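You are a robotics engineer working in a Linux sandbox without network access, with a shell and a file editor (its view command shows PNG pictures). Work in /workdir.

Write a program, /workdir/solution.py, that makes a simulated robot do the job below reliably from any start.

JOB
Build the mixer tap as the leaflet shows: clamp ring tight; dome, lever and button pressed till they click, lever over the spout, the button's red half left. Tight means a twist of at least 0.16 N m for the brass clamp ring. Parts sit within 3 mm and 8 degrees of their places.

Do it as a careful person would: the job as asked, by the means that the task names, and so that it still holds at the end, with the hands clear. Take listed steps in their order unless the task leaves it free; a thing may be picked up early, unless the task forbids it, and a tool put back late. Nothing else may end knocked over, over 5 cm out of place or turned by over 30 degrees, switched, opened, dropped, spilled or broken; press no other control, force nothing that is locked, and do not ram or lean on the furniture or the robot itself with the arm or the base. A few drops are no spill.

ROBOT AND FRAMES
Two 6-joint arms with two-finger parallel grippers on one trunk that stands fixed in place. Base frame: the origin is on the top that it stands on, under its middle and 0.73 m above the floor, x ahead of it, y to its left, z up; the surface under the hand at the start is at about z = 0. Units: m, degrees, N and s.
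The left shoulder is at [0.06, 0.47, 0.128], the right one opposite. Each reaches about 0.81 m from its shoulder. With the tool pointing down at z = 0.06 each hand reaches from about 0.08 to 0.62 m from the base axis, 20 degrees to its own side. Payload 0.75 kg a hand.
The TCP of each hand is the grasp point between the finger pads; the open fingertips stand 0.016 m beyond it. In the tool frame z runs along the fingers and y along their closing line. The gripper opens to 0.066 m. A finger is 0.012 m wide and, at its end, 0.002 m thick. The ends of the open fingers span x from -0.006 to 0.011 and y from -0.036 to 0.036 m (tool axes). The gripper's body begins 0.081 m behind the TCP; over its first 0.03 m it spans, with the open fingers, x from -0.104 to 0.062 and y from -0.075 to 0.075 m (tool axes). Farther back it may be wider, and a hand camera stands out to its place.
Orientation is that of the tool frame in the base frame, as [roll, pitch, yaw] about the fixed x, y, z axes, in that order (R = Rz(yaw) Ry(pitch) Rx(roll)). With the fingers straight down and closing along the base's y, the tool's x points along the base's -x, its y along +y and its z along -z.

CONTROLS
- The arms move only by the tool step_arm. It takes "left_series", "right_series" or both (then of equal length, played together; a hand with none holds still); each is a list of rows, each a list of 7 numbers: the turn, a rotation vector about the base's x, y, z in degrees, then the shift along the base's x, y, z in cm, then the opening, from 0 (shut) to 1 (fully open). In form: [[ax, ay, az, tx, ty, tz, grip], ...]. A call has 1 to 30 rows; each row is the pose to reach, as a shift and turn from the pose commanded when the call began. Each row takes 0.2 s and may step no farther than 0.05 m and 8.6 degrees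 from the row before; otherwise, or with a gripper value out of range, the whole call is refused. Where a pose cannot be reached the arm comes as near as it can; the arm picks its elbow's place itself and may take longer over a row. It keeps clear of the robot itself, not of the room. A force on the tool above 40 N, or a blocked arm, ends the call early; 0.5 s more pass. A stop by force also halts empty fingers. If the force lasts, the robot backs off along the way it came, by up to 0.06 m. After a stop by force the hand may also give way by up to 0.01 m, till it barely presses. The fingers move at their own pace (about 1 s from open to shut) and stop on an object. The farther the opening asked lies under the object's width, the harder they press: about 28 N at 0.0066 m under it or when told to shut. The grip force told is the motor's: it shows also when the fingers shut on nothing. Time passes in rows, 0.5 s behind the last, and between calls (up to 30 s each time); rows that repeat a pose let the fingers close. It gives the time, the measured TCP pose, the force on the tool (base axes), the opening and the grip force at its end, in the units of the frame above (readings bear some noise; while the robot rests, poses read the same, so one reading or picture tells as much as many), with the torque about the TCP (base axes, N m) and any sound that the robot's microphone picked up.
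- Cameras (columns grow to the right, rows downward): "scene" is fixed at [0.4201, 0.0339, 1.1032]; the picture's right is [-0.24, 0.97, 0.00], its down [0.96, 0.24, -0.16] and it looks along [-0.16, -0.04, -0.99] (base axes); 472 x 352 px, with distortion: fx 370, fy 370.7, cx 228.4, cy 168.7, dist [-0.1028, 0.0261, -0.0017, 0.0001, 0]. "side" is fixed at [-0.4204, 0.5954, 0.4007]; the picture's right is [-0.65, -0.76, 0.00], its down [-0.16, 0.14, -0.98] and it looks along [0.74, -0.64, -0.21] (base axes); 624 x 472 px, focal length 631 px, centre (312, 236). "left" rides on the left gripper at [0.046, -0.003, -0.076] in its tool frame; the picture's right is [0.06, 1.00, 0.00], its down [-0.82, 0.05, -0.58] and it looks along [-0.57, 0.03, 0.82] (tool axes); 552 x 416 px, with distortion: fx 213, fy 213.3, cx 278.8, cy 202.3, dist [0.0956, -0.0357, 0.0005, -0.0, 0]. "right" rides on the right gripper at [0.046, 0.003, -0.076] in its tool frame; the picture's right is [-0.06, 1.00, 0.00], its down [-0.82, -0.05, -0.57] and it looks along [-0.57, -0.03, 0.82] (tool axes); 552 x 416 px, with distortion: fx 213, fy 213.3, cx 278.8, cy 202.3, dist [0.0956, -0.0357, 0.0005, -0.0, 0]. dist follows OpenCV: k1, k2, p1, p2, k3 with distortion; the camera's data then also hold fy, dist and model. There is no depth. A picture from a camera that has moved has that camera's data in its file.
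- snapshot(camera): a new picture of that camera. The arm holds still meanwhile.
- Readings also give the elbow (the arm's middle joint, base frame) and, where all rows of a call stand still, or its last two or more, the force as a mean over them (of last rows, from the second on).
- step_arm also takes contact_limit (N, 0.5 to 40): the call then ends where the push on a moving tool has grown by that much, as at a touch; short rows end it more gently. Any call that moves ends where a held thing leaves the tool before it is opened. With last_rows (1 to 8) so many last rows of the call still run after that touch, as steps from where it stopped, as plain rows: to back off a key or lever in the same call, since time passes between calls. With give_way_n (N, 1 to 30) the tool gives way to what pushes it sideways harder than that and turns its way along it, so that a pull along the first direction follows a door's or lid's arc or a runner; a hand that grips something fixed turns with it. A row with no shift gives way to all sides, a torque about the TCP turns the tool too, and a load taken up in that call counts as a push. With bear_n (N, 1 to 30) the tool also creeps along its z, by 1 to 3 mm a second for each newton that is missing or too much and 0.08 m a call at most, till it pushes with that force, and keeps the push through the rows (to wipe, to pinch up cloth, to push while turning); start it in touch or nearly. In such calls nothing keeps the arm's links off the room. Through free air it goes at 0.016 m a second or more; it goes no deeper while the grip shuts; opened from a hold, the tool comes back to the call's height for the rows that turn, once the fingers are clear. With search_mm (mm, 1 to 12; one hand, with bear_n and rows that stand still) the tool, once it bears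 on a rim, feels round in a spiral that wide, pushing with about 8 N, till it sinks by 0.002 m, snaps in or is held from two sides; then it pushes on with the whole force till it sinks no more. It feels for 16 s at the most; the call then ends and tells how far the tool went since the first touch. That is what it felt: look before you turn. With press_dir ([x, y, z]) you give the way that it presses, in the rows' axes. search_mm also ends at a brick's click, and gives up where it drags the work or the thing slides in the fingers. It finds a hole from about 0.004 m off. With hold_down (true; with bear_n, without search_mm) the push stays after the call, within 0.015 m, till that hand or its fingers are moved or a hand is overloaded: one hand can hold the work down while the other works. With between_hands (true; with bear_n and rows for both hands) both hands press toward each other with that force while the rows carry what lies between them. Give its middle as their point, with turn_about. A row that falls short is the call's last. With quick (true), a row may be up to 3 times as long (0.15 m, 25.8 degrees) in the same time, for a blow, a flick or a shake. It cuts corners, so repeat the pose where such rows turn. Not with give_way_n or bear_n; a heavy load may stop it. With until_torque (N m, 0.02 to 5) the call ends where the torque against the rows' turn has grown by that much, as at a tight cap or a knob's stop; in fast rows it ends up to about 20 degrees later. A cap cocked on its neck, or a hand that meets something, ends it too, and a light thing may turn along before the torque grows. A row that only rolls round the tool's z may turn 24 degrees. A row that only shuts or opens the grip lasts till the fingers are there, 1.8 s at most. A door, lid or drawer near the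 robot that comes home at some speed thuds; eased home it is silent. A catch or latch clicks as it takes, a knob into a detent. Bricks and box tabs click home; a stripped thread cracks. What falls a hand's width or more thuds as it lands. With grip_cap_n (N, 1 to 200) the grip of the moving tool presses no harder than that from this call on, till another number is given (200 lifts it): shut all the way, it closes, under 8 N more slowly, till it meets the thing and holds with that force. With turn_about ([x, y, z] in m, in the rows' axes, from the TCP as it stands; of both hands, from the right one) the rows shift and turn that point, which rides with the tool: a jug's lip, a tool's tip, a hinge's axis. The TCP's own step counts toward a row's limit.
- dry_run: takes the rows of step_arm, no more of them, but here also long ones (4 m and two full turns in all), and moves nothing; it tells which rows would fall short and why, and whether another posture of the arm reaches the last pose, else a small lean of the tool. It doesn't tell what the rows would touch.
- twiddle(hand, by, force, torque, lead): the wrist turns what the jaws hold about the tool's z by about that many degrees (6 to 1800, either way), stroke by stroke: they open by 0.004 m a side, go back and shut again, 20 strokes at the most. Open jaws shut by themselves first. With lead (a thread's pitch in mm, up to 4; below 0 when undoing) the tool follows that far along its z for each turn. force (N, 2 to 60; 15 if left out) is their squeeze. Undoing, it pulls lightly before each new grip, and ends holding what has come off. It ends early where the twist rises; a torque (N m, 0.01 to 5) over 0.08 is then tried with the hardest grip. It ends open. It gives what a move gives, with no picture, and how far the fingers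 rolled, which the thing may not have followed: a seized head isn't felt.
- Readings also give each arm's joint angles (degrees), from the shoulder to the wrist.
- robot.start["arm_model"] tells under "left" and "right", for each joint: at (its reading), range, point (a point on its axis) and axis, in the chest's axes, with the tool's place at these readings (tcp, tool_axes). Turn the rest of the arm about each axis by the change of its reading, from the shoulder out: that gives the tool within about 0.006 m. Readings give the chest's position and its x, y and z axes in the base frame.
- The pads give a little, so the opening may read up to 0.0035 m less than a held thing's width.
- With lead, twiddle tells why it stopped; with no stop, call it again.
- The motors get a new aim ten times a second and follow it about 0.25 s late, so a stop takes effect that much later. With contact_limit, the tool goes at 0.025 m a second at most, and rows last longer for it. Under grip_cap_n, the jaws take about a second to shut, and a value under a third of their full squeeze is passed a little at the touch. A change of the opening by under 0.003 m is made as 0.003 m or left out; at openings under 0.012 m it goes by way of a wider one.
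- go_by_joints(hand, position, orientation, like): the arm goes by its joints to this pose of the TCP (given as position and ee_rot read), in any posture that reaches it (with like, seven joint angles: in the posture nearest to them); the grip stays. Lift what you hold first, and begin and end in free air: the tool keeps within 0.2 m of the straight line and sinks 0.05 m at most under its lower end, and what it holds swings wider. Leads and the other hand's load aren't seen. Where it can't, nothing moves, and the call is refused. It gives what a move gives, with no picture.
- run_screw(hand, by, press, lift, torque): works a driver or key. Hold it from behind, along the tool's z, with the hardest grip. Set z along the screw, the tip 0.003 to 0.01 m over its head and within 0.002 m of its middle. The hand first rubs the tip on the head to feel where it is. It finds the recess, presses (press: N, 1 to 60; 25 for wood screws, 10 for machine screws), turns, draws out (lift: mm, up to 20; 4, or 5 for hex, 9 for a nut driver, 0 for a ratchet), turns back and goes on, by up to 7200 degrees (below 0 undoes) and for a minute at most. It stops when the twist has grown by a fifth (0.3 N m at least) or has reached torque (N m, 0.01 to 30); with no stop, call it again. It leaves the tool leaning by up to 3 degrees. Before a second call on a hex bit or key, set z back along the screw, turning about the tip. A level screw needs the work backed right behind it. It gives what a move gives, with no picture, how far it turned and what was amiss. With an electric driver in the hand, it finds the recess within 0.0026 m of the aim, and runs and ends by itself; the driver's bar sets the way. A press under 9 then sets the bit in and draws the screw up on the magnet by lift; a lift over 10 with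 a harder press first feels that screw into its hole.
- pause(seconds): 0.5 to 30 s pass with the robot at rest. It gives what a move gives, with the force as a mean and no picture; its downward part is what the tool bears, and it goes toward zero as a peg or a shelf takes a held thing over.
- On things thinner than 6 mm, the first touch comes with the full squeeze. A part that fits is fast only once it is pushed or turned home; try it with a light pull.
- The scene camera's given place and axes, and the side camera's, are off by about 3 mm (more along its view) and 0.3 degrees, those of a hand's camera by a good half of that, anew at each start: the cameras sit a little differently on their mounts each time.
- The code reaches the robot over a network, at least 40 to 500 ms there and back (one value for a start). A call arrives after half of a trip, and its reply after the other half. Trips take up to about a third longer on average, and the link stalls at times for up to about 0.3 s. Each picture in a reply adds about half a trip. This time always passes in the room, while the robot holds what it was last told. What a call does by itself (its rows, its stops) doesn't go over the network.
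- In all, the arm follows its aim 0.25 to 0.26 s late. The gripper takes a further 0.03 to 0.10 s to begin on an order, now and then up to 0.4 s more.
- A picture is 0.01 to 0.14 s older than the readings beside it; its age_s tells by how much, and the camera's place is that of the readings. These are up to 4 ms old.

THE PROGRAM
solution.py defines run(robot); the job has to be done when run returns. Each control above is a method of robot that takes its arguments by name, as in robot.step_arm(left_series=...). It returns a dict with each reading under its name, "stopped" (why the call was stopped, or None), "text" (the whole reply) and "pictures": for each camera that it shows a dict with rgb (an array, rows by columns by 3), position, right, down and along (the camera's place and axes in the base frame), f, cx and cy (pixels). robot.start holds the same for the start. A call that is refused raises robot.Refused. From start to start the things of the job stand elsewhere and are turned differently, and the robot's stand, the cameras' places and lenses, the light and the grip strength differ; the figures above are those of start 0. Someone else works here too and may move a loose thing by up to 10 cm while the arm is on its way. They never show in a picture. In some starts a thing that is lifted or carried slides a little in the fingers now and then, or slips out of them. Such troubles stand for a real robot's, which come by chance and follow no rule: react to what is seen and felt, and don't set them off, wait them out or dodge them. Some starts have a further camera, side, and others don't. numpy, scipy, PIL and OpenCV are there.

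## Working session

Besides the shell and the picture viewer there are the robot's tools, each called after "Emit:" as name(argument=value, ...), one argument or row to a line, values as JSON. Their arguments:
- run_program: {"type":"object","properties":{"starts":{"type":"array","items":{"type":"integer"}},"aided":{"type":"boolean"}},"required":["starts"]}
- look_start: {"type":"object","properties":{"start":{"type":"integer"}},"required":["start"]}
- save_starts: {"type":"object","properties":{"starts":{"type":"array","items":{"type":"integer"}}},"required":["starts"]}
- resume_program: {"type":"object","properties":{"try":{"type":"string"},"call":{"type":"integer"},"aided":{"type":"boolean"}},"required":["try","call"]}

Start 0 reads:
time_s: 0.0
left_position: [0.2974, 0.1911, 0.2599]
left_ee_rot: [179.3, -0.6, 179.9]
left_contact_force: [0.3, -0.6, 0.1]
left_torque: [0.01, 0.03, 0.02]
left_width: 0.066
left_grip_force: 0.2
left_joint angles: [49.6, 2.3, 0.0, 81.2, 0.0, 97.5, 49.4]
left_elbow: [0.106, 0.416, 0.4249]
right_position: [0.3453, -0.0749, 0.2583]
right_ee_rot: [-179.1, -0.6, -179.8]
right_contact_force: [0.2, 0.0, -1.0]
right_torque: [0.03, 0.02, 0.0]
right_width: 0.066
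right_grip_force: 0.0
right_joint angles: [54.2, 32.5, 0.0, 36.1, 0.0, 112.4, 53.9]
right_elbow: [0.1839, -0.298, 0.3491]
chest position: [0.0001, -0.0, 0.1281]
chest axes: [[1.0, 0.0004, 0.0], [-0.0004, 1.0, 0.0], [0.0, 0.0, 1.0]]
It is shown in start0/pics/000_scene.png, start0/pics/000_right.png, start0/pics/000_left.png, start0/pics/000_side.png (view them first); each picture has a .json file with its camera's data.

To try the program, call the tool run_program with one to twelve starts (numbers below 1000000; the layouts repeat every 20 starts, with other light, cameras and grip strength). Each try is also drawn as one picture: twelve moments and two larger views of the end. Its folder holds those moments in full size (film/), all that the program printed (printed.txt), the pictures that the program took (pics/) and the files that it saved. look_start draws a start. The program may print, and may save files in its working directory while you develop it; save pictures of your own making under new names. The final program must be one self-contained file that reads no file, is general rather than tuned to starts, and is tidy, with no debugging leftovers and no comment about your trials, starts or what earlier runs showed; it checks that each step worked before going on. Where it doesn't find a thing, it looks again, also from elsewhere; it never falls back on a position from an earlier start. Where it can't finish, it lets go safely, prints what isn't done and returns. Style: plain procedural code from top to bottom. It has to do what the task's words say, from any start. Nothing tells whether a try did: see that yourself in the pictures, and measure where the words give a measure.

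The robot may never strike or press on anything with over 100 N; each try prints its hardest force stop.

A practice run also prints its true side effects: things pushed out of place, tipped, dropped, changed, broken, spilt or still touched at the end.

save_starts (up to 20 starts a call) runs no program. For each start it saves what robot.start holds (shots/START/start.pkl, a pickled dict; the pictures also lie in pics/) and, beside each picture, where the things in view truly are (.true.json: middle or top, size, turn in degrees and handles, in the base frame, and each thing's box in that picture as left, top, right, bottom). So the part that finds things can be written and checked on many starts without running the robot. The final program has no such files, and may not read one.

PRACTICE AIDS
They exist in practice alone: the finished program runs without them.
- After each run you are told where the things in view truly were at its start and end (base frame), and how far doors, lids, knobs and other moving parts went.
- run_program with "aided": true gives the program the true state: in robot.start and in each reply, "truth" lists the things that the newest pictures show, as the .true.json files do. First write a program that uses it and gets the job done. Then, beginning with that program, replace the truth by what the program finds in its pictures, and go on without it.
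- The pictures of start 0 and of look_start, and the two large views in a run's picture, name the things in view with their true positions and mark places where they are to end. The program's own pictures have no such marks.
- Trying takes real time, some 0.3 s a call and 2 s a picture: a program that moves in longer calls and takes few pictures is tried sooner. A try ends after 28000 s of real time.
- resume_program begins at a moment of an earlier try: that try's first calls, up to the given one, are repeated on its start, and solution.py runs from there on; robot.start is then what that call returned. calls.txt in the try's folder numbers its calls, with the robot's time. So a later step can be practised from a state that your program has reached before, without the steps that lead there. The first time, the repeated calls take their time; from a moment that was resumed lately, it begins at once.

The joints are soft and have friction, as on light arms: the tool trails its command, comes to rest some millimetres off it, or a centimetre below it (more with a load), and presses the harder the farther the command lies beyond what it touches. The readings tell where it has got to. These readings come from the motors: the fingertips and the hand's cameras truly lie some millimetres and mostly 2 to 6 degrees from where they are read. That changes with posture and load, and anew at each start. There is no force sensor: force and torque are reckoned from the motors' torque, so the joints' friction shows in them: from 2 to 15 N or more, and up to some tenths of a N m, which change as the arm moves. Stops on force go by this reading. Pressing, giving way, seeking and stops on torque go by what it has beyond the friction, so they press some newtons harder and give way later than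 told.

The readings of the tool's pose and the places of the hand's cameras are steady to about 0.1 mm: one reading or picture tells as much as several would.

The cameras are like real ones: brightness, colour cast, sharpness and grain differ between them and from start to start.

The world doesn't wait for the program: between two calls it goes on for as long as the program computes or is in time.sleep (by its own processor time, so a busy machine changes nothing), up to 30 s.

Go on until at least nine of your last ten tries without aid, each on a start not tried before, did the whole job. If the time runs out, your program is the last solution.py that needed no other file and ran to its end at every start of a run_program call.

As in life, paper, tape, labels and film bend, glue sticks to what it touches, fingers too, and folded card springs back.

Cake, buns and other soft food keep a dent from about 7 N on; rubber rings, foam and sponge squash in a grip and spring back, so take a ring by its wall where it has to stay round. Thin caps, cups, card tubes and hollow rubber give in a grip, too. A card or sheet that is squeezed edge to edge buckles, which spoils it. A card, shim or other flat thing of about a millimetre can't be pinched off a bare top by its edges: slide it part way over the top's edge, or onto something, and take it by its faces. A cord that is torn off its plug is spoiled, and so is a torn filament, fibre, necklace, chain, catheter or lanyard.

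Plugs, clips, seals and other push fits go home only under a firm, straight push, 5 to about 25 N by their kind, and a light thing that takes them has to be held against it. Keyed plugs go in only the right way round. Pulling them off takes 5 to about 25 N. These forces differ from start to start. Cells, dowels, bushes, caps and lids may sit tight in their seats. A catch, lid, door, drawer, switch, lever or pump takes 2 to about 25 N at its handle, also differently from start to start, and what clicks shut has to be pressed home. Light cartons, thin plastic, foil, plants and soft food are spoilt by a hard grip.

```bash
cd /workdir; ls -laR . | head -60; cat start0/pics/*.json; python3 -V; nproc
```

```text
.:
total 16
drwxr-xr-x  4 agent agent 4096 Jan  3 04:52 .
drwxr-xr-x 22 root  root  4096 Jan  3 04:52 ..
drwxr-xr-x  2 agent agent 4096 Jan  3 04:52 pics
drwxr-xr-x  3 agent agent 4096 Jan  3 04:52 start0

./pics:
total 8
drwxr-xr-x 2 agent agent 4096 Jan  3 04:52 .
drwxr-xr-x 4 agent agent 4096 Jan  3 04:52 ..

./start0:
total 12
drwxr-xr-x 3 agent agent 4096 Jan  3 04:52 .
drwxr-xr-x 4 agent agent 4096 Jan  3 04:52 ..
drwxr-xr-x 2 agent agent 4096 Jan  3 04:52 pics

./start0/pics:
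total 1324
drwxr-xr-x 2 agent agent   4096 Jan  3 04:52 .
drwxr-xr-x 3 agent agent   4096 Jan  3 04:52 ..
-rw-r--r-- 1 agent agent    274 Jan  1  1970 000_left.json
-rw-r--r-- 1 agent agent 334953 Jan  1  1970 000_left.png
-rw-r--r-- 1 agent agent    274 Jan  1  1970 000_right.json
-rw-r--r-- 1 agent agent 308380 Jan  1  1970 000_right.png
-rw-r--r-- 1 agent agent    276 Jan  1  1970 000_scene.json
-rw-r--r-- 1 agent agent 251729 Jan  1  1970 000_scene.png
-rw-r--r-- 1 agent agent    200 Jan  1  1970 000_side.json
-rw-r--r-- 1 agent agent 426009 Jan  1  1970 000_side.png
{"position": [0.2512, 0.1881, 0.3363], "right": [-0.0591, 0.9982, 0.0137], "down": [0.8225, 0.0409, 0.5673], "along": [0.5657, 0.0448, -0.8234], "f": 213.0, "cx": 278.8, "cy": 202.3, "fy": 213.3, "dist": [0.0956, -0.0357, 0.0005, -0.0, 0], "model": "radial", "age_s": 0.039}{"position": [0.2984, -0.0705, 0.335], "right": [0.054, 0.9984, -0.0149], "down": [0.8234, -0.0361, 0.5663], "along": [0.565, -0.0429, -0.8241], "f": 213.0, "cx": 278.8, "cy": 202.3, "fy": 213.3, "dist": [0.0956, -0.0357, 0.0005, -0.0, 0], "model": "radial", "age_s": 0.034}{"position": [0.4201, 0.0339, 1.1032], "right": [-0.2444, 0.9697, 0.0], "down": [0.9566, 0.2411, -0.1635], "along": [-0.1585, -0.0399, -0.9865], "f": 370.0, "cx": 228.4, "cy": 168.7, "fy": 370.7, "dist": [-0.1028, 0.0261, -0.0017, 0.0001, 0], "model": "radial", "age_s": 0.08}{"position": [-0.4204, 0.5954, 0.4007], "right": [-0.6514, -0.7587, 0.0], "down": [-0.1599, 0.1372, -0.9776], "along": [0.7417, -0.6368, -0.2107], "f": 631.3, "cx": 312.0, "cy": 236.0, "age_s": 0.104}Python 3.13.15
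2
```

View /workdir/start0/pics/000_scene.png

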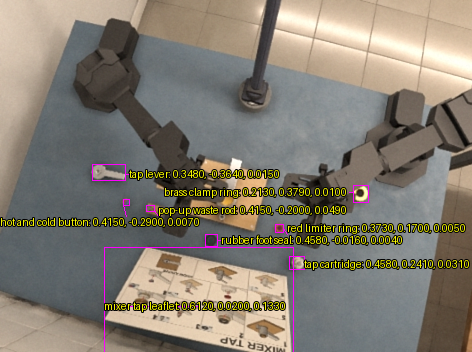

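View /workdir/start0/pics/000_side.png

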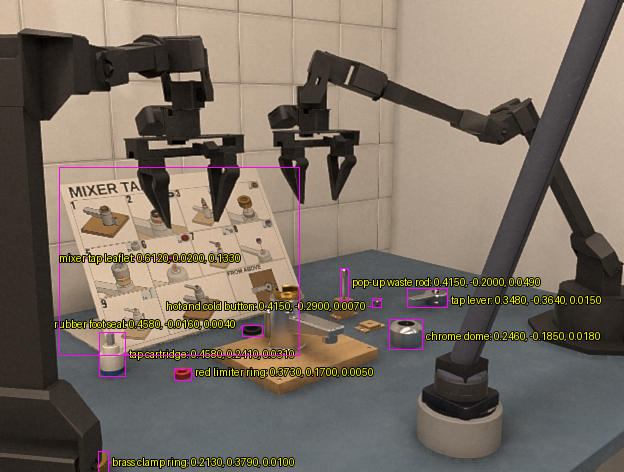

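View /workdir/start0/pics/000_left.png

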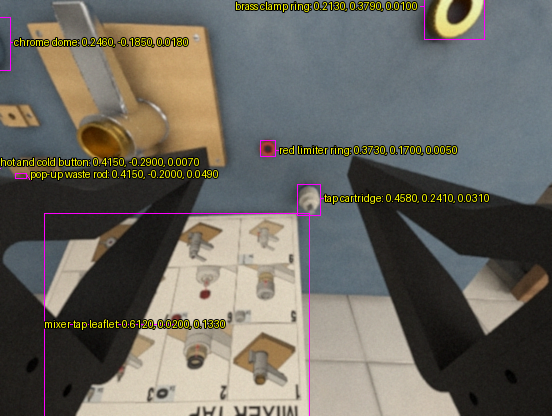

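View /workdir/start0/pics/000_right.png

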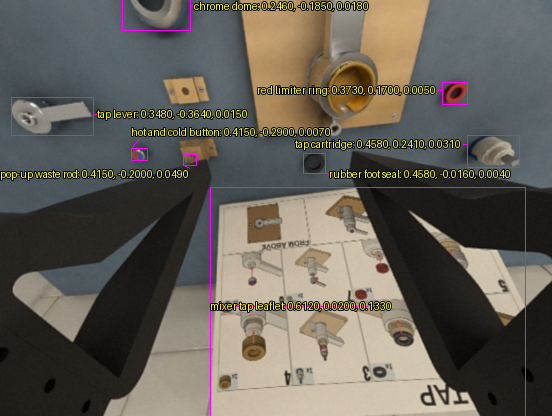

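Emit:
save_starts(
  starts=[0,1,2,3,4,5,6,7,8,9,10,11,12,13,14,15,16,17,18,19],
)

```text
shots/0: start.pkl, pics/000_scene.true.json, pics/000_right.true.json, pics/000_left.true.json, pics/000_side.true.json
shots/1: start.pkl, pics/000_scene.true.json, pics/000_right.true.json, pics/000_left.true.json, pics/000_side.true.json
shots/2: start.pkl, pics/000_scene.true.json, pics/000_right.true.json, pics/000_left.true.json, pics/000_side.true.json
shots/3: start.pkl, pics/000_scene.true.json, pics/000_right.true.json, pics/000_left.true.json, pics/000_side.true.json
shots/4: start.pkl, pics/000_scene.true.json, pics/000_right.true.json, pics/000_left.true.json, pics/000_side.true.json
shots/5: start.pkl, pics/000_scene.true.json, pics/000_right.true.json, pics/000_left.true.json, pics/000_side.true.json
shots/6: start.pkl, pics/000_scene.true.json, pics/000_right.true.json, pics/000_left.true.json, pics/000_side.true.json
shots/7: start.pkl, pics/000_scene.true.json, pics/000_right.true.json, pics/000_left.true.json, pics/000_side.true.json
shots/8: start.pkl, pics/000_scene.true.json, pics/000_right.true.json, pics/000_left.true.json, pics/000_side.true.json
shots/9: start.pkl, pics/000_scene.true.json, pics/000_right.true.json, pics/000_left.true.json, pics/000_side.true.json
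shots/10: start.pkl, pics/000_scene.true.json, pics/000_right.true.json, pics/000_left.true.json, pics/000_side.true.json
shots/11: start.pkl, pics/000_scene.true.json, pics/000_right.true.json, pics/000_left.true.json, pics/000_side.true.json
shots/12: start.pkl, pics/000_scene.true.json, pics/000_right.true.json, pics/000_left.true.json, pics/000_side.true.json
shots/13: start.pkl, pics/000_scene.true.json, pics/000_right.true.json, pics/000_left.true.json, pics/000_side.true.json
shots/14: start.pkl, pics/000_scene.true.json, pics/000_right.true.json, pics/000_left.true.json, pics/000_side.true.json
shots/15: start.pkl, pics/000_scene.true.json, pics/000_right.true.json, pics/000_left.true.json, pics/000_side.true.json
shots/16: start.pkl, pics/000_scene.true.json, pics/000_right.true.json, pics/000_left.true.json, pics/000_side.true.json
shots/17: start.pkl, pics/000_scene.true.json, pics/000_right.true.json, pics/000_left.true.json, pics/000_side.true.json
shots/18: start.pkl, pics/000_scene.true.json, pics/000_right.true.json, pics/000_left.true.json, pics/000_side.true.json
shots/19: start.pkl, pics/000_scene.true.json, pics/000_right.true.json, pics/000_left.true.json, pics/000_side.true.json
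```

```bash
cd /workdir; ls -R shots | head -40; cat shots/0/pics/*scene*.true.json
```

```text
shots:
0
1
10
11
12
13
14
15
16
17
18
19
2
3
4
5
6
7
8
9

shots/0:
pics
start.pkl

shots/0/pics:
000_left.json
000_left.png
000_left.true.json
000_right.json
000_right.png
000_right.true.json
000_scene.json
000_scene.png
000_scene.true.json
000_side.json
000_side.png
000_side.true.json

{"time_s": 0.0, "things": [{"name": "rubber foot seal", "centre": [0.458, -0.016, 0.004], "size": [0.033, 0.033, 0.008], "yaw": 137.0, "tilt": 0, "foot_top_z": [0.0, 0.008], "box": [205, 234, 217, 246]}, {"name": "tap cartridge", "centre": [0.458, 0.241, 0.031], "size": [0.035, 0.038, 0.062], "yaw": -145.0, "tilt": 0, "foot_top_z": [0.0, 0.062], "box": [289, 256, 304, 269]}, {"name": "red limiter ring", "centre": [0.373, 0.17, 0.005], "size": [0.023, 0.023, 0.009], "yaw": -56.0, "tilt": 0, "foot_top_z": [0.0, 0.009], "box": [275, 224, 283, 232]}, {"name": "pop-up waste rod", "centre": [0.415, -0.2, 0.049], "size": [0.014, 0.014, 0.09], "yaw": -90.0, "tilt": 0, "foot_top_z": [0.004, 0.094], "box": [146, 205, 154, 211]}, {"name": "brass clamp ring", "centre": [0.213, 0.379, 0.01], "size": [0.047, 0.047, 0.02], "yaw": -87.0, "tilt": 0, "foot_top_z": [0.0, 0.02], "box": [353, 185, 368, 202]}, {"name": "chrome dome", "centre": [0.246, -0.185, 0.018], "size": [0.054, 0.054, 0.035], "yaw": -20.0, "tilt": 0, "foot_top_z": [0.0, 0.035]}, {"name": "tap lever", "centre": [0.348, -0.364, 0.015], "size": [0.044, 0.106, 0.03], "yaw": -176.0, "tilt": 0, "foot_top_z": [0.0, 0.03], "box": [92, 164, 125, 180]}, {"name": "hot and cold button", "centre": [0.415, -0.29, 0.007], "size": [0.018, 0.018, 0.014], "yaw": 70.0, "tilt": 0, "foot_top_z": [0.0, 0.014], "box": [123, 199, 129, 205]}, {"name": "mixer tap leaflet",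 "centre": [0.612, 0.02, 0.133], "size": [0.42, 0.193, 0.265], "yaw": -87.0, "tilt": 0, "foot_top_z": [0.0, 0.265], "box": [104, 247, 293, 360]}]}
```

```bash
cd /workdir; cat > t1.py <<'E'
import json,pickle,glob,numpy as np
s=pickle.load(open('shots/0/start.pkl','rb'))
for k,v in s.items():
    if k=='pictures':
        for c,p in v.items(): print(c,{a:(b.shape if a=='rgb' else b) for a,b in p.items()})
    else: print(k,v)
for i in range(20):
    T={}
    for f in glob.glob(f'shots/{i}/pics/*.true.json'):
        for t in json.load(open(f))['things']: T[t['name']]=t
    s=pickle.load(open(f'shots/{i}/start.pkl','rb'))
    print(i,s['left_position'],s['right_position'],s['pictures']['scene']['position'],s['pictures']['scene']['f'],s['pictures']['left']['f'],s['pictures']['left']['rgb'].shape,s['pictures']['scene']['rgb'].shape)
    for n in sorted(T): t=T[n];print('   ',n,t['centre'],t['size'],t['yaw'],t['tilt'],{k:v for k,v in t.items() if k not in('name','centre','size','yaw','tilt','box','foot_top_z')})
E
python3 t1.py
```

```text
stopped None
text time_s: 0.0
left_position: [0.2974, 0.1911, 0.2599]
left_ee_rot: [179.3, -0.6, 179.9]
left_contact_force: [0.3, -0.6, 0.1]
left_torque: [0.01, 0.03, 0.02]
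left_width: 0.066
left_grip_force: 0.2
left_joint angles: [49.6, 2.3, 0.0, 81.2, 0.0, 97.5, 49.4]
left_elbow: [0.106, 0.416, 0.4249]
right_position: [0.3453, -0.0749, 0.2583]
right_ee_rot: [-179.1, -0.6, -179.8]
right_contact_force: [0.2, 0.0, -1.0]
right_torque: [0.03, 0.02, 0.0]
right_width: 0.066
right_grip_force: 0.0
right_joint angles: [54.2, 32.5, 0.0, 36.1, 0.0, 112.4, 53.9]
right_elbow: [0.1839, -0.298, 0.3491]
chest position: [0.0001, -0.0, 0.1281]
chest axes: [[1.0, 0.0004, 0.0], [-0.0004, 1.0, 0.0], [0.0, 0.0, 1.0]]
time_s 0.0
left_position [0.2974, 0.1911, 0.2599]
left_ee_rot [179.3, -0.6, 179.9]
left_contact_force [0.3, -0.6, 0.1]
left_torque [0.01, 0.03, 0.02]
left_width 0.066
left_grip_force 0.2
left_joint angles [49.6, 2.3, 0.0, 81.2, 0.0, 97.5, 49.4]
left_elbow [0.106, 0.416, 0.4249]
right_position [0.3453, -0.0749, 0.2583]
right_ee_rot [-179.1, -0.6, -179.8]
right_contact_force [0.2, 0.0, -1.0]
right_torque [0.03, 0.02, 0.0]
right_width 0.066
right_grip_force 0.0
right_joint angles [54.2, 32.5, 0.0, 36.1, 0.0, 112.4, 53.9]
right_elbow [0.1839, -0.298, 0.3491]
chest position [0.0001, -0.0, 0.1281]
chest axes [[1.0, 0.0004, 0.0], [-0.0004, 1.0, 0.0], [0.0, 0.0, 1.0]]
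scene {'position': array([0.4201, 0.0339, 1.1032]), 'right': array([-0.2444,  0.9697,  0.    ]), 'down': array([ 0.9566,  0.2411, -0.1635]), 'along': array([-0.1585, -0.0399, -0.9865]), 'f': 370.0, 'cx': 228.4, 'cy': 168.7, 'fy': 370.7, 'dist': array([-1.028e-01,  2.610e-02, -1.700e-03,  1.000e-04,  0.000e+00]), 'model': 'radial', 'age_s': 0.08, 'rgb': (352, 472, 3)}
right {'position': array([ 0.2984, -0.0705,  0.335 ]), 'right': array([ 0.054 ,  0.9984, -0.0149]), 'down': array([ 0.8234, -0.0361,  0.5663]), 'along': array([ 0.565 , -0.0429, -0.8241]), 'f': 213.0, 'cx': 278.8, 'cy': 202.3, 'fy': 213.3, 'dist': array([ 0.0956, -0.0357,  0.0005, -0.    ,  0.    ]), 'model': 'radial', 'age_s': 0.034, 'rgb': (416, 552, 3)}
left {'position': array([0.2512, 0.1881, 0.3363]), 'right': array([-0.0591,  0.9982,  0.0137]), 'down': array([0.8225, 0.0409, 0.5673]), 'along': array([ 0.5657,  0.0448, -0.8234]), 'f': 213.0, 'cx': 278.8, 'cy': 202.3, 'fy': 213.3, 'dist': array([ 0.0956, -0.0357,  0.0005, -0.    ,  0.    ]), 'model': 'radial', 'age_s': 0.039, 'rgb': (416, 552, 3)}
side {'position': array([-0.4204,  0.5954,  0.4007]), 'right': array([-0.6514, -0.7587,  0.    ]), 'down': array([-0.1599,  0.1372, -0.9776]), 'along': array([ 0.7417, -0.6368, -0.2107]), 'f': 631.3, 'cx': 312.0, 'cy': 236.0, 'age_s': 0.104, 'rgb': (472, 624, 3)}
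arm_model {'left': {'at': [49.59, 2.27, 0.0, 81.21, 0.01, 97.47, 49.41], 'range': [[-175.0, 175.0], [-104.0, 70.0], [0.0, 0.0], [2.0, 178.0], [-175.0, 175.0], [-105.0, 126.0], [-175.0, 175.0]], 'point': [[0.06, 0.47, -0.048], [0.06, 0.47, 0.0], [0.06, 0.47, 0.0], [0.1063, 0.4157, 0.2974], [0.2351, 0.2644, 0.3202], [0.2995, 0.1887, 0.3316], [0.2983, 0.19, 0.2268]], 'axis': [[0.0, 0.0, -1.0], [0.7615, 0.6482, 0.0], [0.0, 0.0, 0.0], [0.7615, 0.6482, 0.0], [-0.644, 0.7565, -0.1137], [0.7615, 0.6482, -0.0002], [0.0108, -0.0123, 0.9999]], 'slides': [False, False, False, False, False, False, False], 'tcp': [0.2974, 0.1912, 0.1318], 'tool_axes': [[-0.9999, 0.0025, 0.01], [0.0026, 0.9999, 0.0123], [-0.01, 0.0123, -0.9999]]}, 'right': {'at': [54.16, 32.55, 0.0, 36.11, 0.04, 112.43, 53.94], 'range': [[-175.0, 175.0], [-104.0, 70.0], [0.0, 0.0], [2.0, 178.0], [-175.0, 175.0], [-105.0, 126.0], [-175.0, 175.0]], 'point': [[0.06, -0.47, -0.048], [0.06, -0.47, 0.0], [0.06, -0.47, 0.0], [0.1839, -0.2985, 0.2209], [0.2929, -0.1474, 0.2937], [0.3475, -0.0719, 0.33], [0.3463, -0.0735, 0.2253]], 'axis': [[0.0, 0.0, 1.0], [-0.8107, 0.5855, 0.0], [0.0, 0.0, 0.0], [-0.8107, 0.5855, 0.0], [0.5453, 0.7551, 0.3639], [-0.8109, 0.5852, 0.0007], [-0.0117, -0.015, -0.9998]], 'slides': [False, False, False, False, False, False, False], 'tcp': [0.3452, -0.0749, 0.1303], 'tool_axes': [[-0.9999, -0.0033, 0.0109], [-0.0034, 0.9999, -0.015], [-0.0109, -0.015, -0.9998]]}}
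0 [0.2974, 0.1911, 0.2599] [0.3453, -0.0749, 0.2583] [0.4201 0.0339 1.1032] 370.0 213.0 (416, 552, 3) (352, 472, 3)
    brass clamp ring [0.213, 0.379, 0.01] [0.047, 0.047, 0.02] -87.0 0 {}
    chrome dome [0.246, -0.185, 0.018] [0.054, 0.054, 0.035] -20.0 0 {}
    hot and cold button [0.415, -0.29, 0.007] [0.018, 0.018, 0.014] 70.0 0 {}
    mixer tap leaflet [0.612, 0.02, 0.133] [0.42, 0.193, 0.265] -87.0 0 {}
    pop-up waste rod [0.415, -0.2, 0.049] [0.014, 0.014, 0.09] -90.0 0 {}
    red limiter ring [0.373, 0.17, 0.005] [0.023, 0.023, 0.009] -56.0 0 {}
    rubber foot seal [0.458, -0.016, 0.004] [0.033, 0.033, 0.008] 137.0 0 {}
    tap cartridge [0.458, 0.241, 0.031] [0.035, 0.038, 0.062] -145.0 0 {}
    tap lever [0.348, -0.364, 0.015] [0.044, 0.106, 0.03] -176.0 0 {}
1 [0.3078, 0.1731, 0.2597] [0.3397, -0.0934, 0.2587] [0.2427 0.2138 1.1518] 376.3 213.0 (416, 552, 3) (352, 472, 3)
    brass clamp ring [0.298, 0.276, 0.01] [0.047, 0.047, 0.02] -21.0 0 {}
    chrome dome [0.318, -0.115, 0.018] [0.054, 0.054, 0.035] 9.0 0 {}
    hot and cold button [0.473, -0.094, 0.007] [0.018, 0.018, 0.014] -167.0 0 {}
    mixer tap leaflet [0.68, 0.062, 0.133] [0.42, 0.193, 0.265] -92.0 0 {}
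    pop-up waste rod [0.465, -0.15, 0.049] [0.014, 0.014, 0.09] -90.0 0 {}
    red limiter ring [0.075, 0.178, 0.005] [0.023, 0.023, 0.009] 116.0 0 {}
    rubber foot seal [0.534, 0.051, 0.004] [0.033, 0.033, 0.008] 113.0 0 {}
    tap cartridge [0.348, 0.382, 0.031] [0.035, 0.038, 0.062] 97.0 0 {}
    tap lever [0.466, -0.287, 0.015] [0.044, 0.106, 0.03] 71.0 0 {}
2 [0.3185, 0.271, 0.2939] [0.2874, -0.0284, 0.259] [-0.1746 -0.058   1.0586] 393.3 213.0 (416, 552, 3) (352, 472, 3)
    brass clamp ring [0.273, 0.329, 0.01] [0.047, 0.047, 0.02] -174.0 0 {}
    chrome dome [0.084, -0.167, 0.018] [0.054, 0.054, 0.035] 89.0 0 {}
    hot and cold button [0.252, -0.274, 0.007] [0.018, 0.018, 0.014] 72.0 0 {}
    mixer tap leaflet [0.463, 0.075, 0.133] [0.42, 0.193, 0.265] -99.0 0 {}
    pop-up waste rod [0.265, -0.2, 0.049] [0.014, 0.014, 0.09] -90.0 0 {}
    red limiter ring [0.223, 0.219, 0.005] [0.023, 0.023, 0.009] 48.0 0 {}
    rubber foot seal [0.091, 0.124, 0.004] [0.033, 0.033, 0.008] 138.0 0 {}
    tap cartridge [0.286, 0.096, 0.031] [0.035, 0.038, 0.062] -111.0 0 {}
    tap lever [0.228, -0.351, 0.015] [0.044, 0.106, 0.03] -117.0 0 {}
3 [0.2749, 0.3563, 0.3606] [0.3004, -0.4702, 0.3247] [-0.0867 -0.0397  1.1246] 290.8 213.0 (416, 552, 3) (352, 472, 3)
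    brass clamp ring [0.249, 0.219, 0.01] [0.047, 0.047, 0.02] -85.0 0 {}
    chrome dome [0.036, -0.102, 0.018] [0.054, 0.054, 0.035] 96.0 0 {}
    hot and cold button [0.309, -0.075, 0.007] [0.018, 0.018, 0.014] 85.0 0 {}
    mixer tap leaflet [0.451, 0.125, 0.133] [0.42, 0.193, 0.265] -88.0 0 {}
    pop-up waste rod [0.265, -0.15, 0.049] [0.014, 0.014, 0.09] -90.0 0 {}
    red limiter ring [0.154, 0.335, 0.005] [0.023, 0.023, 0.009] -111.0 0 {}
    rubber foot seal [0.048, 0.216, 0.004] [0.033, 0.033, 0.008] -167.0 0 {}
    tap cartridge [0.269, 0.312, 0.031] [0.035, 0.038, 0.062] 130.0 0 {}
    tap lever [0.266, -0.228, 0.015] [0.044, 0.106, 0.03] 109.0 0 {}
4 [0.3084, 0.1718, 0.26] [0.3438, -0.0802, 0.258] [-0.1407 -0.1433  1.0486] 434.5 213.0 (416, 552, 3) (352, 472, 3)
    brass clamp ring [0.134, 0.268, 0.01] [0.047, 0.047, 0.02] -27.0 0 {}
    chrome dome [0.215, -0.197, 0.018] [0.054, 0.054, 0.035] -148.0 0 {}
    hot and cold button [0.424, -0.189, 0.007] [0.018, 0.018, 0.014] -166.0 0 {}
    mixer tap leaflet [0.562, 0.056, 0.133] [0.42, 0.193, 0.265] -87.0 0 {}
    pop-up waste rod [0.365, -0.15, 0.049] [0.014, 0.014, 0.09] -90.0 0 {}
    red limiter ring [0.425, 0.051, 0.005] [0.023, 0.023, 0.009] 95.0 0 {}
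    rubber foot seal [0.321, 0.203, 0.004] [0.033, 0.033, 0.008] 9.0 0 {}
    tap cartridge [0.292, 0.371, 0.031] [0.035, 0.038, 0.062] -89.0 0 {}
    tap lever [0.289, -0.376, 0.015] [0.044, 0.106, 0.03] -89.0 0 {}
5 [0.372, 0.2852, 0.2607] [0.2865, -0.0341, 0.2586] [-0.1569 -0.1962  1.5052] 444.3 213.0 (416, 552, 3) (352, 472, 3)
    brass clamp ring [0.131, 0.124, 0.01] [0.047, 0.047, 0.02] 131.0 0 {}
    chrome dome [0.178, -0.218, 0.018] [0.054, 0.054, 0.035] -99.0 0 {}
    hot and cold button [0.288, -0.145, 0.007] [0.018, 0.018, 0.014] -40.0 0 {}
    mixer tap leaflet [0.593, 0.094, 0.133] [0.42, 0.193, 0.265] -85.0 0 {}
    pop-up waste rod [0.415, -0.2, 0.049] [0.014, 0.014, 0.09] -90.0 0 {}
    red limiter ring [0.206, 0.268, 0.005] [0.023, 0.023, 0.009] 67.0 0 {}
    rubber foot seal [0.445, 0.378, 0.004] [0.033, 0.033, 0.008] 38.0 0 {}
    tap cartridge [0.414, 0.165, 0.031] [0.035, 0.038, 0.062] -46.0 0 {}
    tap lever [0.454, -0.401, 0.015] [0.044, 0.106, 0.03] -35.0 0 {}
6 [0.3154, 0.2752, 0.2958] [0.2873, -0.0275, 0.2596] [-0.1596  0.0477  1.0834] 384.8 213.0 (416, 552, 3) (352, 472, 3)
    brass clamp ring [0.316, 0.006, 0.01] [0.047, 0.047, 0.02] -116.0 0 {}
    chrome dome [-0.082, -0.077, 0.018] [0.054, 0.054, 0.035] 41.0 0 {}
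    hot and cold button [0.072, -0.226, 0.007] [0.018, 0.018, 0.014] -122.0 0 {}
    mixer tap leaflet [0.481, 0.087, 0.133] [0.42, 0.193, 0.265] -90.0 0 {}
    pop-up waste rod [0.265, -0.15, 0.049] [0.014, 0.014, 0.09] -90.0 0 {}
    red limiter ring [0.23, 0.216, 0.005] [0.023, 0.023, 0.009] 20.0 0 {}
    rubber foot seal [0.238, 0.424, 0.004] [0.033, 0.033, 0.008] 43.0 0 {}
    tap cartridge [0.253, 0.278, 0.031] [0.035, 0.038, 0.062] 7.0 0 {}
    tap lever [0.204, -0.343, 0.015] [0.044, 0.106, 0.03] 42.0 0 {}
7 [0.3239, 0.14, 0.2593] [0.3378, -0.1006, 0.2589] [0.4893 0.1161 1.4425] 439.0 213.0 (416, 552, 3) (352, 472, 3)
    brass clamp ring [0.45, 0.175, 0.01] [0.047, 0.047, 0.02] -26.0 0 {}
    chrome dome [0.218, -0.15, 0.018] [0.054, 0.054, 0.035] 63.0 0 {}
    hot and cold button [0.479, -0.132, 0.007] [0.018, 0.018, 0.014] -134.0 0 {}
    mixer tap leaflet [0.647, -0.081, 0.133] [0.42, 0.193, 0.265] -91.0 0 {}
    pop-up waste rod [0.415, -0.2, 0.049] [0.014, 0.014, 0.09] -90.0 0 {}
    red limiter ring [0.332, 0.338, 0.005] [0.023, 0.023, 0.009] 52.0 0 {}
    rubber foot seal [0.443, 0.031, 0.004] [0.033, 0.033, 0.008] 41.0 0 {}
    tap cartridge [0.252, 0.215, 0.031] [0.035, 0.038, 0.062] 28.0 0 {}
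    tap lever [0.209, -0.415, 0.015] [0.044, 0.106, 0.03] -151.0 0 {}
8 [0.2867, 0.4061, 0.3134] [0.3007, -0.4702, 0.3246] [-0.0626 -0.2798  1.0706] 388.3 213.0 (416, 552, 3) (352, 472, 3)
    brass clamp ring [0.383, 0.277, 0.01] [0.047, 0.047, 0.02] 3.0 0 {}
    chrome dome [0.128, -0.033, 0.018] [0.054, 0.054, 0.035] 70.0 0 {}
    hot and cold button [0.307, -0.112, 0.007] [0.018, 0.018, 0.014] 126.0 0 {}
    pop-up waste rod [0.415, -0.1, 0.049] [0.014, 0.014, 0.09] -90.0 0 {}
    red limiter ring [0.045, 0.224, 0.005] [0.023, 0.023, 0.009] -145.0 0 {}
    rubber foot seal [0.295, 0.281, 0.004] [0.033, 0.033, 0.008] 111.0 0 {}
    tap cartridge [0.453, 0.263, 0.031] [0.035, 0.038, 0.062] -80.0 0 {}
    tap lever [0.265, -0.251, 0.015] [0.044, 0.106, 0.03] -33.0 0 {}
9 [0.3065, 0.1757, 0.2603] [0.328, -0.1299, 0.2592] [ 0.0194 -0.0851  1.0767] 384.6 213.0 (416, 552, 3) (352, 472, 3)
    brass clamp ring [0.217, 0.18, 0.01] [0.047, 0.047, 0.02] -146.0 0 {}
    chrome dome [0.071, -0.24, 0.018] [0.054, 0.054, 0.035] -163.0 0 {}
    hot and cold button [0.361, -0.041, 0.007] [0.018, 0.018, 0.014] 104.0 0 {}
    mixer tap leaflet [0.539, 0.075, 0.133] [0.42, 0.193, 0.265] -86.0 0 {}
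    pop-up waste rod [0.315, -0.2, 0.049] [0.014, 0.014, 0.09] -90.0 0 {}
    red limiter ring [0.092, 0.015, 0.005] [0.023, 0.023, 0.009] -124.0 0 {}
    rubber foot seal [0.38, 0.048, 0.004] [0.033, 0.033, 0.008] 6.0 0 {}
    tap cartridge [0.296, 0.155, 0.031] [0.035, 0.038, 0.062] -58.0 0 {}
    tap lever [0.415, -0.225, 0.015] [0.044, 0.106, 0.03] 54.0 0 {}
10 [0.2921, 0.2, 0.3137] [0.2737, -0.0923, 0.2981] [-0.1295 -0.0134  1.0848] 409.7 213.0 (416, 552, 3) (352, 472, 3)
    brass clamp ring [0.311, 0.094, 0.01] [0.047, 0.047, 0.02] 142.0 0 {}
    chrome dome [-0.119, -0.193, 0.018] [0.054, 0.054, 0.035] 33.0 0 {}
    hot and cold button [0.052, -0.213, 0.007] [0.018, 0.018, 0.014] -96.0 0 {}
    mixer tap leaflet [0.481, -0.02, 0.133] [0.42, 0.193, 0.265] -94.0 0 {}
    pop-up waste rod [0.265, -0.25, 0.049] [0.014, 0.014, 0.09] -90.0 0 {}
    red limiter ring [0.32, 0.217, 0.005] [0.023, 0.023, 0.009] -135.0 0 {}
    rubber foot seal [0.148, 0.315, 0.004] [0.033, 0.033, 0.008] -132.0 0 {}
    tap cartridge [0.126, 0.175, 0.031] [0.035, 0.038, 0.062] -129.0 0 {}
    tap lever [0.219, -0.413, 0.015] [0.044, 0.106, 0.03] -22.0 0 {}
11 [0.3165, 0.3228, 0.3284] [0.3006, -0.4698, 0.3249] [-0.2079 -0.0649  1.0758] 357.5 213.0 (416, 552, 3) (352, 472, 3)
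    brass clamp ring [0.146, 0.348, 0.01] [0.047, 0.047, 0.02] -113.0 0 {}
    chrome dome [-0.069, -0.101, 0.018] [0.054, 0.054, 0.035] -88.0 0 {}
    hot and cold button [0.239, -0.06, 0.007] [0.018, 0.018, 0.014] -156.0 0 {}
    mixer tap leaflet [0.434, 0.054, 0.133] [0.42, 0.193, 0.265] -90.0 0 {}
    pop-up waste rod [0.265, -0.15, 0.049] [0.014, 0.014, 0.09] -90.0 0 {}
    red limiter ring [0.171, 0.204, 0.005] [0.023, 0.023, 0.009] 175.0 0 {}
    rubber foot seal [0.301, 0.142, 0.004] [0.033, 0.033, 0.008] -101.0 0 {}
    tap cartridge [0.223, 0.31, 0.031] [0.035, 0.038, 0.062] -111.0 0 {}
    tap lever [0.185, -0.248, 0.015] [0.044, 0.106, 0.03] 127.0 0 {}
12 [0.308, 0.1726, 0.2603] [0.3314, -0.1203, 0.2591] [0.0969 0.2502 1.0574] 304.6 213.0 (416, 552, 3) (352, 472, 3)
    brass clamp ring [0.215, 0.228, 0.01] [0.047, 0.047, 0.02] 176.0 0 {}
    chrome dome [0.048, -0.184, 0.018] [0.054, 0.054, 0.035] 79.0 0 {}
    hot and cold button [0.316, -0.23, 0.007] [0.018, 0.018, 0.014] 8.0 0 {}
    mixer tap leaflet [0.519, 0.045, 0.133] [0.42, 0.193, 0.265] -89.0 0 {}
    pop-up waste rod [0.315, -0.2, 0.049] [0.014, 0.014, 0.09] -90.0 0 {}
    red limiter ring [0.339, -0.05, 0.005] [0.023, 0.023, 0.009] -127.0 0 {}
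    rubber foot seal [0.14, 0.31, 0.004] [0.033, 0.033, 0.008] -37.0 0 {}
    tap cartridge [0.103, 0.171, 0.031] [0.035, 0.038, 0.062] 163.0 0 {}
    tap lever [0.221, -0.41, 0.015] [0.044, 0.106, 0.03] 19.0 0 {}
13 [0.362, 0.3278, 0.2607] [0.3474, -0.0637, 0.2595] [ 0.0924 -0.1595  1.1012] 416.9 213.0 (416, 552, 3) (352, 472, 3)
    brass clamp ring [0.351, 0.229, 0.01] [0.047, 0.047, 0.02] 93.0 0 {}
    chrome dome [0.227, -0.046, 0.018] [0.054, 0.054, 0.035] 13.0 0 {}
    hot and cold button [0.508, 0.012, 0.007] [0.018, 0.018, 0.014] -163.0 0 {}
    mixer tap leaflet [0.691, -0.066, 0.133] [0.42, 0.193, 0.265] -88.0 0 {}
    pop-up waste rod [0.465, -0.15, 0.049] [0.014, 0.014, 0.09] -90.0 0 {}
    red limiter ring [0.171, 0.11, 0.005] [0.023, 0.023, 0.009] -132.0 0 {}
    rubber foot seal [0.374, 0.374, 0.004] [0.033, 0.033, 0.008] 131.0 0 {}
    tap cartridge [0.519, 0.362, 0.031] [0.035, 0.038, 0.062] 46.0 0 {}
    tap lever [0.467, -0.294, 0.015] [0.044, 0.106, 0.03] -77.0 0 {}
14 [0.3399, 0.0928, 0.2588] [0.3188, -0.1513, 0.2597] [0.1205 0.156  1.0949] 420.0 213.0 (416, 552, 3) (352, 472, 3)
    brass clamp ring [0.395, 0.358, 0.01] [0.047, 0.047, 0.02] -75.0 0 {}
    chrome dome [0.22, -0.257, 0.018] [0.054, 0.054, 0.035] 171.0 0 {}
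    hot and cold button [0.318, -0.192, 0.007] [0.018, 0.018, 0.014] 139.0 0 {}
    mixer tap leaflet [0.664, -0.015, 0.133] [0.42, 0.193, 0.265] -93.0 0 {}
    pop-up waste rod [0.465, -0.25, 0.049] [0.014, 0.014, 0.09] -90.0 0 {}
    red limiter ring [0.172, -0.024, 0.005] [0.023, 0.023, 0.009] -90.0 0 {}
    rubber foot seal [0.498, -0.075, 0.004] [0.033, 0.033, 0.008] 147.0 0 {}
    tap cartridge [0.242, 0.243, 0.031] [0.035, 0.038, 0.062] 107.0 0 {}
    tap lever [0.396, -0.327, 0.015] [0.044, 0.106, 0.03] 101.0 0 {}
15 [0.3644, 0.3554, 0.2813] [0.3004, -0.4702, 0.325] [-0.1056 -0.0208  1.0944] 364.5 213.0 (416, 552, 3) (352, 472, 3)
    brass clamp ring [0.33, 0.295, 0.01] [0.047, 0.047, 0.02] -44.0 0 {}
    chrome dome [0.187, -0.116, 0.018] [0.054, 0.054, 0.035] -126.0 0 {}
    hot and cold button [0.332, -0.048, 0.007] [0.018, 0.018, 0.014] 146.0 0 {}
    mixer tap leaflet [0.588, 0.137, 0.133] [0.42, 0.193, 0.265] -91.0 0 {}
    pop-up waste rod [0.365, -0.1, 0.049] [0.014, 0.014, 0.09] -90.0 0 {}
    red limiter ring [0.137, 0.146, 0.005] [0.023, 0.023, 0.009] 43.0 0 {}
    rubber foot seal [0.128, 0.239, 0.004] [0.033, 0.033, 0.008] 116.0 0 {}
    tap cartridge [0.048, 0.079, 0.031] [0.035, 0.038, 0.062] -130.0 0 {}
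    tap lever [0.295, -0.28, 0.015] [0.044, 0.106, 0.03] -11.0 0 {}
16 [0.3468, 0.2332, 0.2602] [0.3444, -0.0774, 0.2584] [-0.0695  0.1681  1.0561] 358.2 213.0 (416, 552, 3) (352, 472, 3)
    brass clamp ring [0.378, 0.146, 0.01] [0.047, 0.047, 0.02] -117.0 0 {}
    chrome dome [0.226, -0.21, 0.018] [0.054, 0.054, 0.035] 90.0 0 {}
    hot and cold button [0.162, -0.07, 0.007] [0.018, 0.018, 0.014] -133.0 0 {}
    mixer tap leaflet [0.588, 0.119, 0.133] [0.42, 0.193, 0.265] -79.0 0 {}
    pop-up waste rod [0.415, -0.2, 0.049] [0.014, 0.014, 0.09] -90.0 0 {}
    red limiter ring [0.202, 0.361, 0.005] [0.023, 0.023, 0.009] 41.0 0 {}
    rubber foot seal [0.307, 0.216, 0.004] [0.033, 0.033, 0.008] -44.0 0 {}
    tap cartridge [0.193, 0.236, 0.031] [0.035, 0.038, 0.062] -116.0 0 {}
    tap lever [0.421, -0.341, 0.015] [0.044, 0.106, 0.03] 81.0 0 {}
17 [0.3175, 0.1537, 0.2598] [0.2711, -0.0981, 0.2823] [ 0.3489 -0.0483  1.4772] 444.3 213.0 (416, 552, 3) (352, 472, 3)
    brass clamp ring [0.475, 0.047, 0.01] [0.047, 0.047, 0.02] 155.0 0 {}
    chrome dome [0.219, -0.243, 0.018] [0.054, 0.054, 0.035] -15.0 0 {}
    hot and cold button [0.45, -0.142, 0.007] [0.018, 0.018, 0.014] 60.0 0 {}
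    mixer tap leaflet [0.642, 0.005, 0.133] [0.42, 0.193, 0.265] -89.0 0 {}
    pop-up waste rod [0.415, -0.2, 0.049] [0.014, 0.014, 0.09] -90.0 0 {}
    red limiter ring [0.175, 0.103, 0.005] [0.023, 0.023, 0.009] 27.0 0 {}
    rubber foot seal [0.314, 0.337, 0.004] [0.033, 0.033, 0.008] 150.0 0 {}
    tap cartridge [0.434, 0.266, 0.031] [0.035, 0.038, 0.062] 114.0 0 {}
    tap lever [0.433, -0.32, 0.015] [0.044, 0.106, 0.03] 135.0 0 {}
18 [0.3945, 0.3788, 0.2605] [0.288, -0.0206, 0.2592] [-0.0388  0.0564  1.0298] 393.6 213.0 (416, 552, 3) (352, 472, 3)
    brass clamp ring [0.233, 0.241, 0.01] [0.047, 0.047, 0.02] 145.0 0 {}
    chrome dome [0.189, -0.089, 0.018] [0.054, 0.054, 0.035] -100.0 0 {}
    hot and cold button [0.383, -0.09, 0.007] [0.018, 0.018, 0.014] 73.0 0 {}
    mixer tap leaflet [0.556, 0.114, 0.133] [0.42, 0.193, 0.265] -105.0 0 {}
    pop-up waste rod [0.365, -0.15, 0.049] [0.014, 0.014, 0.09] -90.0 0 {}
    red limiter ring [0.34, 0.213, 0.005] [0.023, 0.023, 0.009] -137.0 0 {}
    rubber foot seal [0.141, 0.238, 0.004] [0.033, 0.033, 0.008] 142.0 0 {}
    tap cartridge [0.032, 0.248, 0.031] [0.035, 0.038, 0.062] -85.0 0 {}
    tap lever [0.255, -0.227, 0.015] [0.044, 0.106, 0.03] 106.0 0 {}
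19 [0.3085, 0.1727, 0.2594] [0.3486, -0.0572, 0.2586] [-0.2403  0.3282  1.366 ] 398.7 213.0 (416, 552, 3) (352, 472, 3)
    brass clamp ring [0.038, 0.284, 0.01] [0.047, 0.047, 0.02] -166.0 0 {}
    chrome dome [0.118, -0.087, 0.018] [0.054, 0.054, 0.035] 81.0 0 {}
    hot and cold button [0.238, -0.177, 0.007] [0.018, 0.018, 0.014] -162.0 0 {}
    mixer tap leaflet [0.591, 0.083, 0.133] [0.42, 0.193, 0.265] -91.0 0 {}
    pop-up waste rod [0.365, -0.15, 0.049] [0.014, 0.014, 0.09] -90.0 0 {}
    red limiter ring [0.426, 0.151, 0.005] [0.023, 0.023, 0.009] -123.0 0 {}
    rubber foot seal [0.404, 0.017, 0.004] [0.033, 0.033, 0.008] 44.0 0 {}
    tap cartridge [0.169, 0.328, 0.031] [0.035, 0.038, 0.062] -3.0 0 {}
    tap lever [0.356, -0.265, 0.015] [0.044, 0.106, 0.03] -137.0 0 {}
```

```bash
cd /workdir; mkdir -p v; cat > mont.py <<'E'
import sys,cv2,numpy as np
def mont(files,out,cols,scale=1.0,label=True):
    ims=[]
    for f in files:
        im=cv2.imread(f) if isinstance(f,str) else f
        im=cv2.resize(im,None,fx=scale,fy=scale,interpolation=cv2.INTER_CUBIC if scale>1 else cv2.INTER_AREA)
        if label and isinstance(f,str): cv2.putText(im,f[-28:],(3,12),0,0.4,(0,255,255),1)
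        ims.append(im)
    h=max(i.shape[0] for i in ims);w=max(i.shape[1] for i in ims)
    rows=(len(ims)+cols-1)//cols
    M=np.zeros((rows*h,cols*w,3),np.uint8)
    for k,i in enumerate(ims):
        M[k//cols*h:k//cols*h+i.shape[0],k%cols*w:k%cols*w+i.shape[1]]=i
    cv2.imwrite(out,M)
if __name__=='__main__':
    mont(sys.argv[4:],sys.argv[1],int(sys.argv[2]),float(sys.argv[3]))
E
python3 mont.py v/a.png 4 1 shots/{0..11}/pics/000_scene.png; python3 mont.py v/b.png 4 1 shots/{12..19}/pics/000_scene.png;  python3 mont.py v/c.png 3 1 shots/{0..8}/pics/000_side.png
```

```text
(no output)
```

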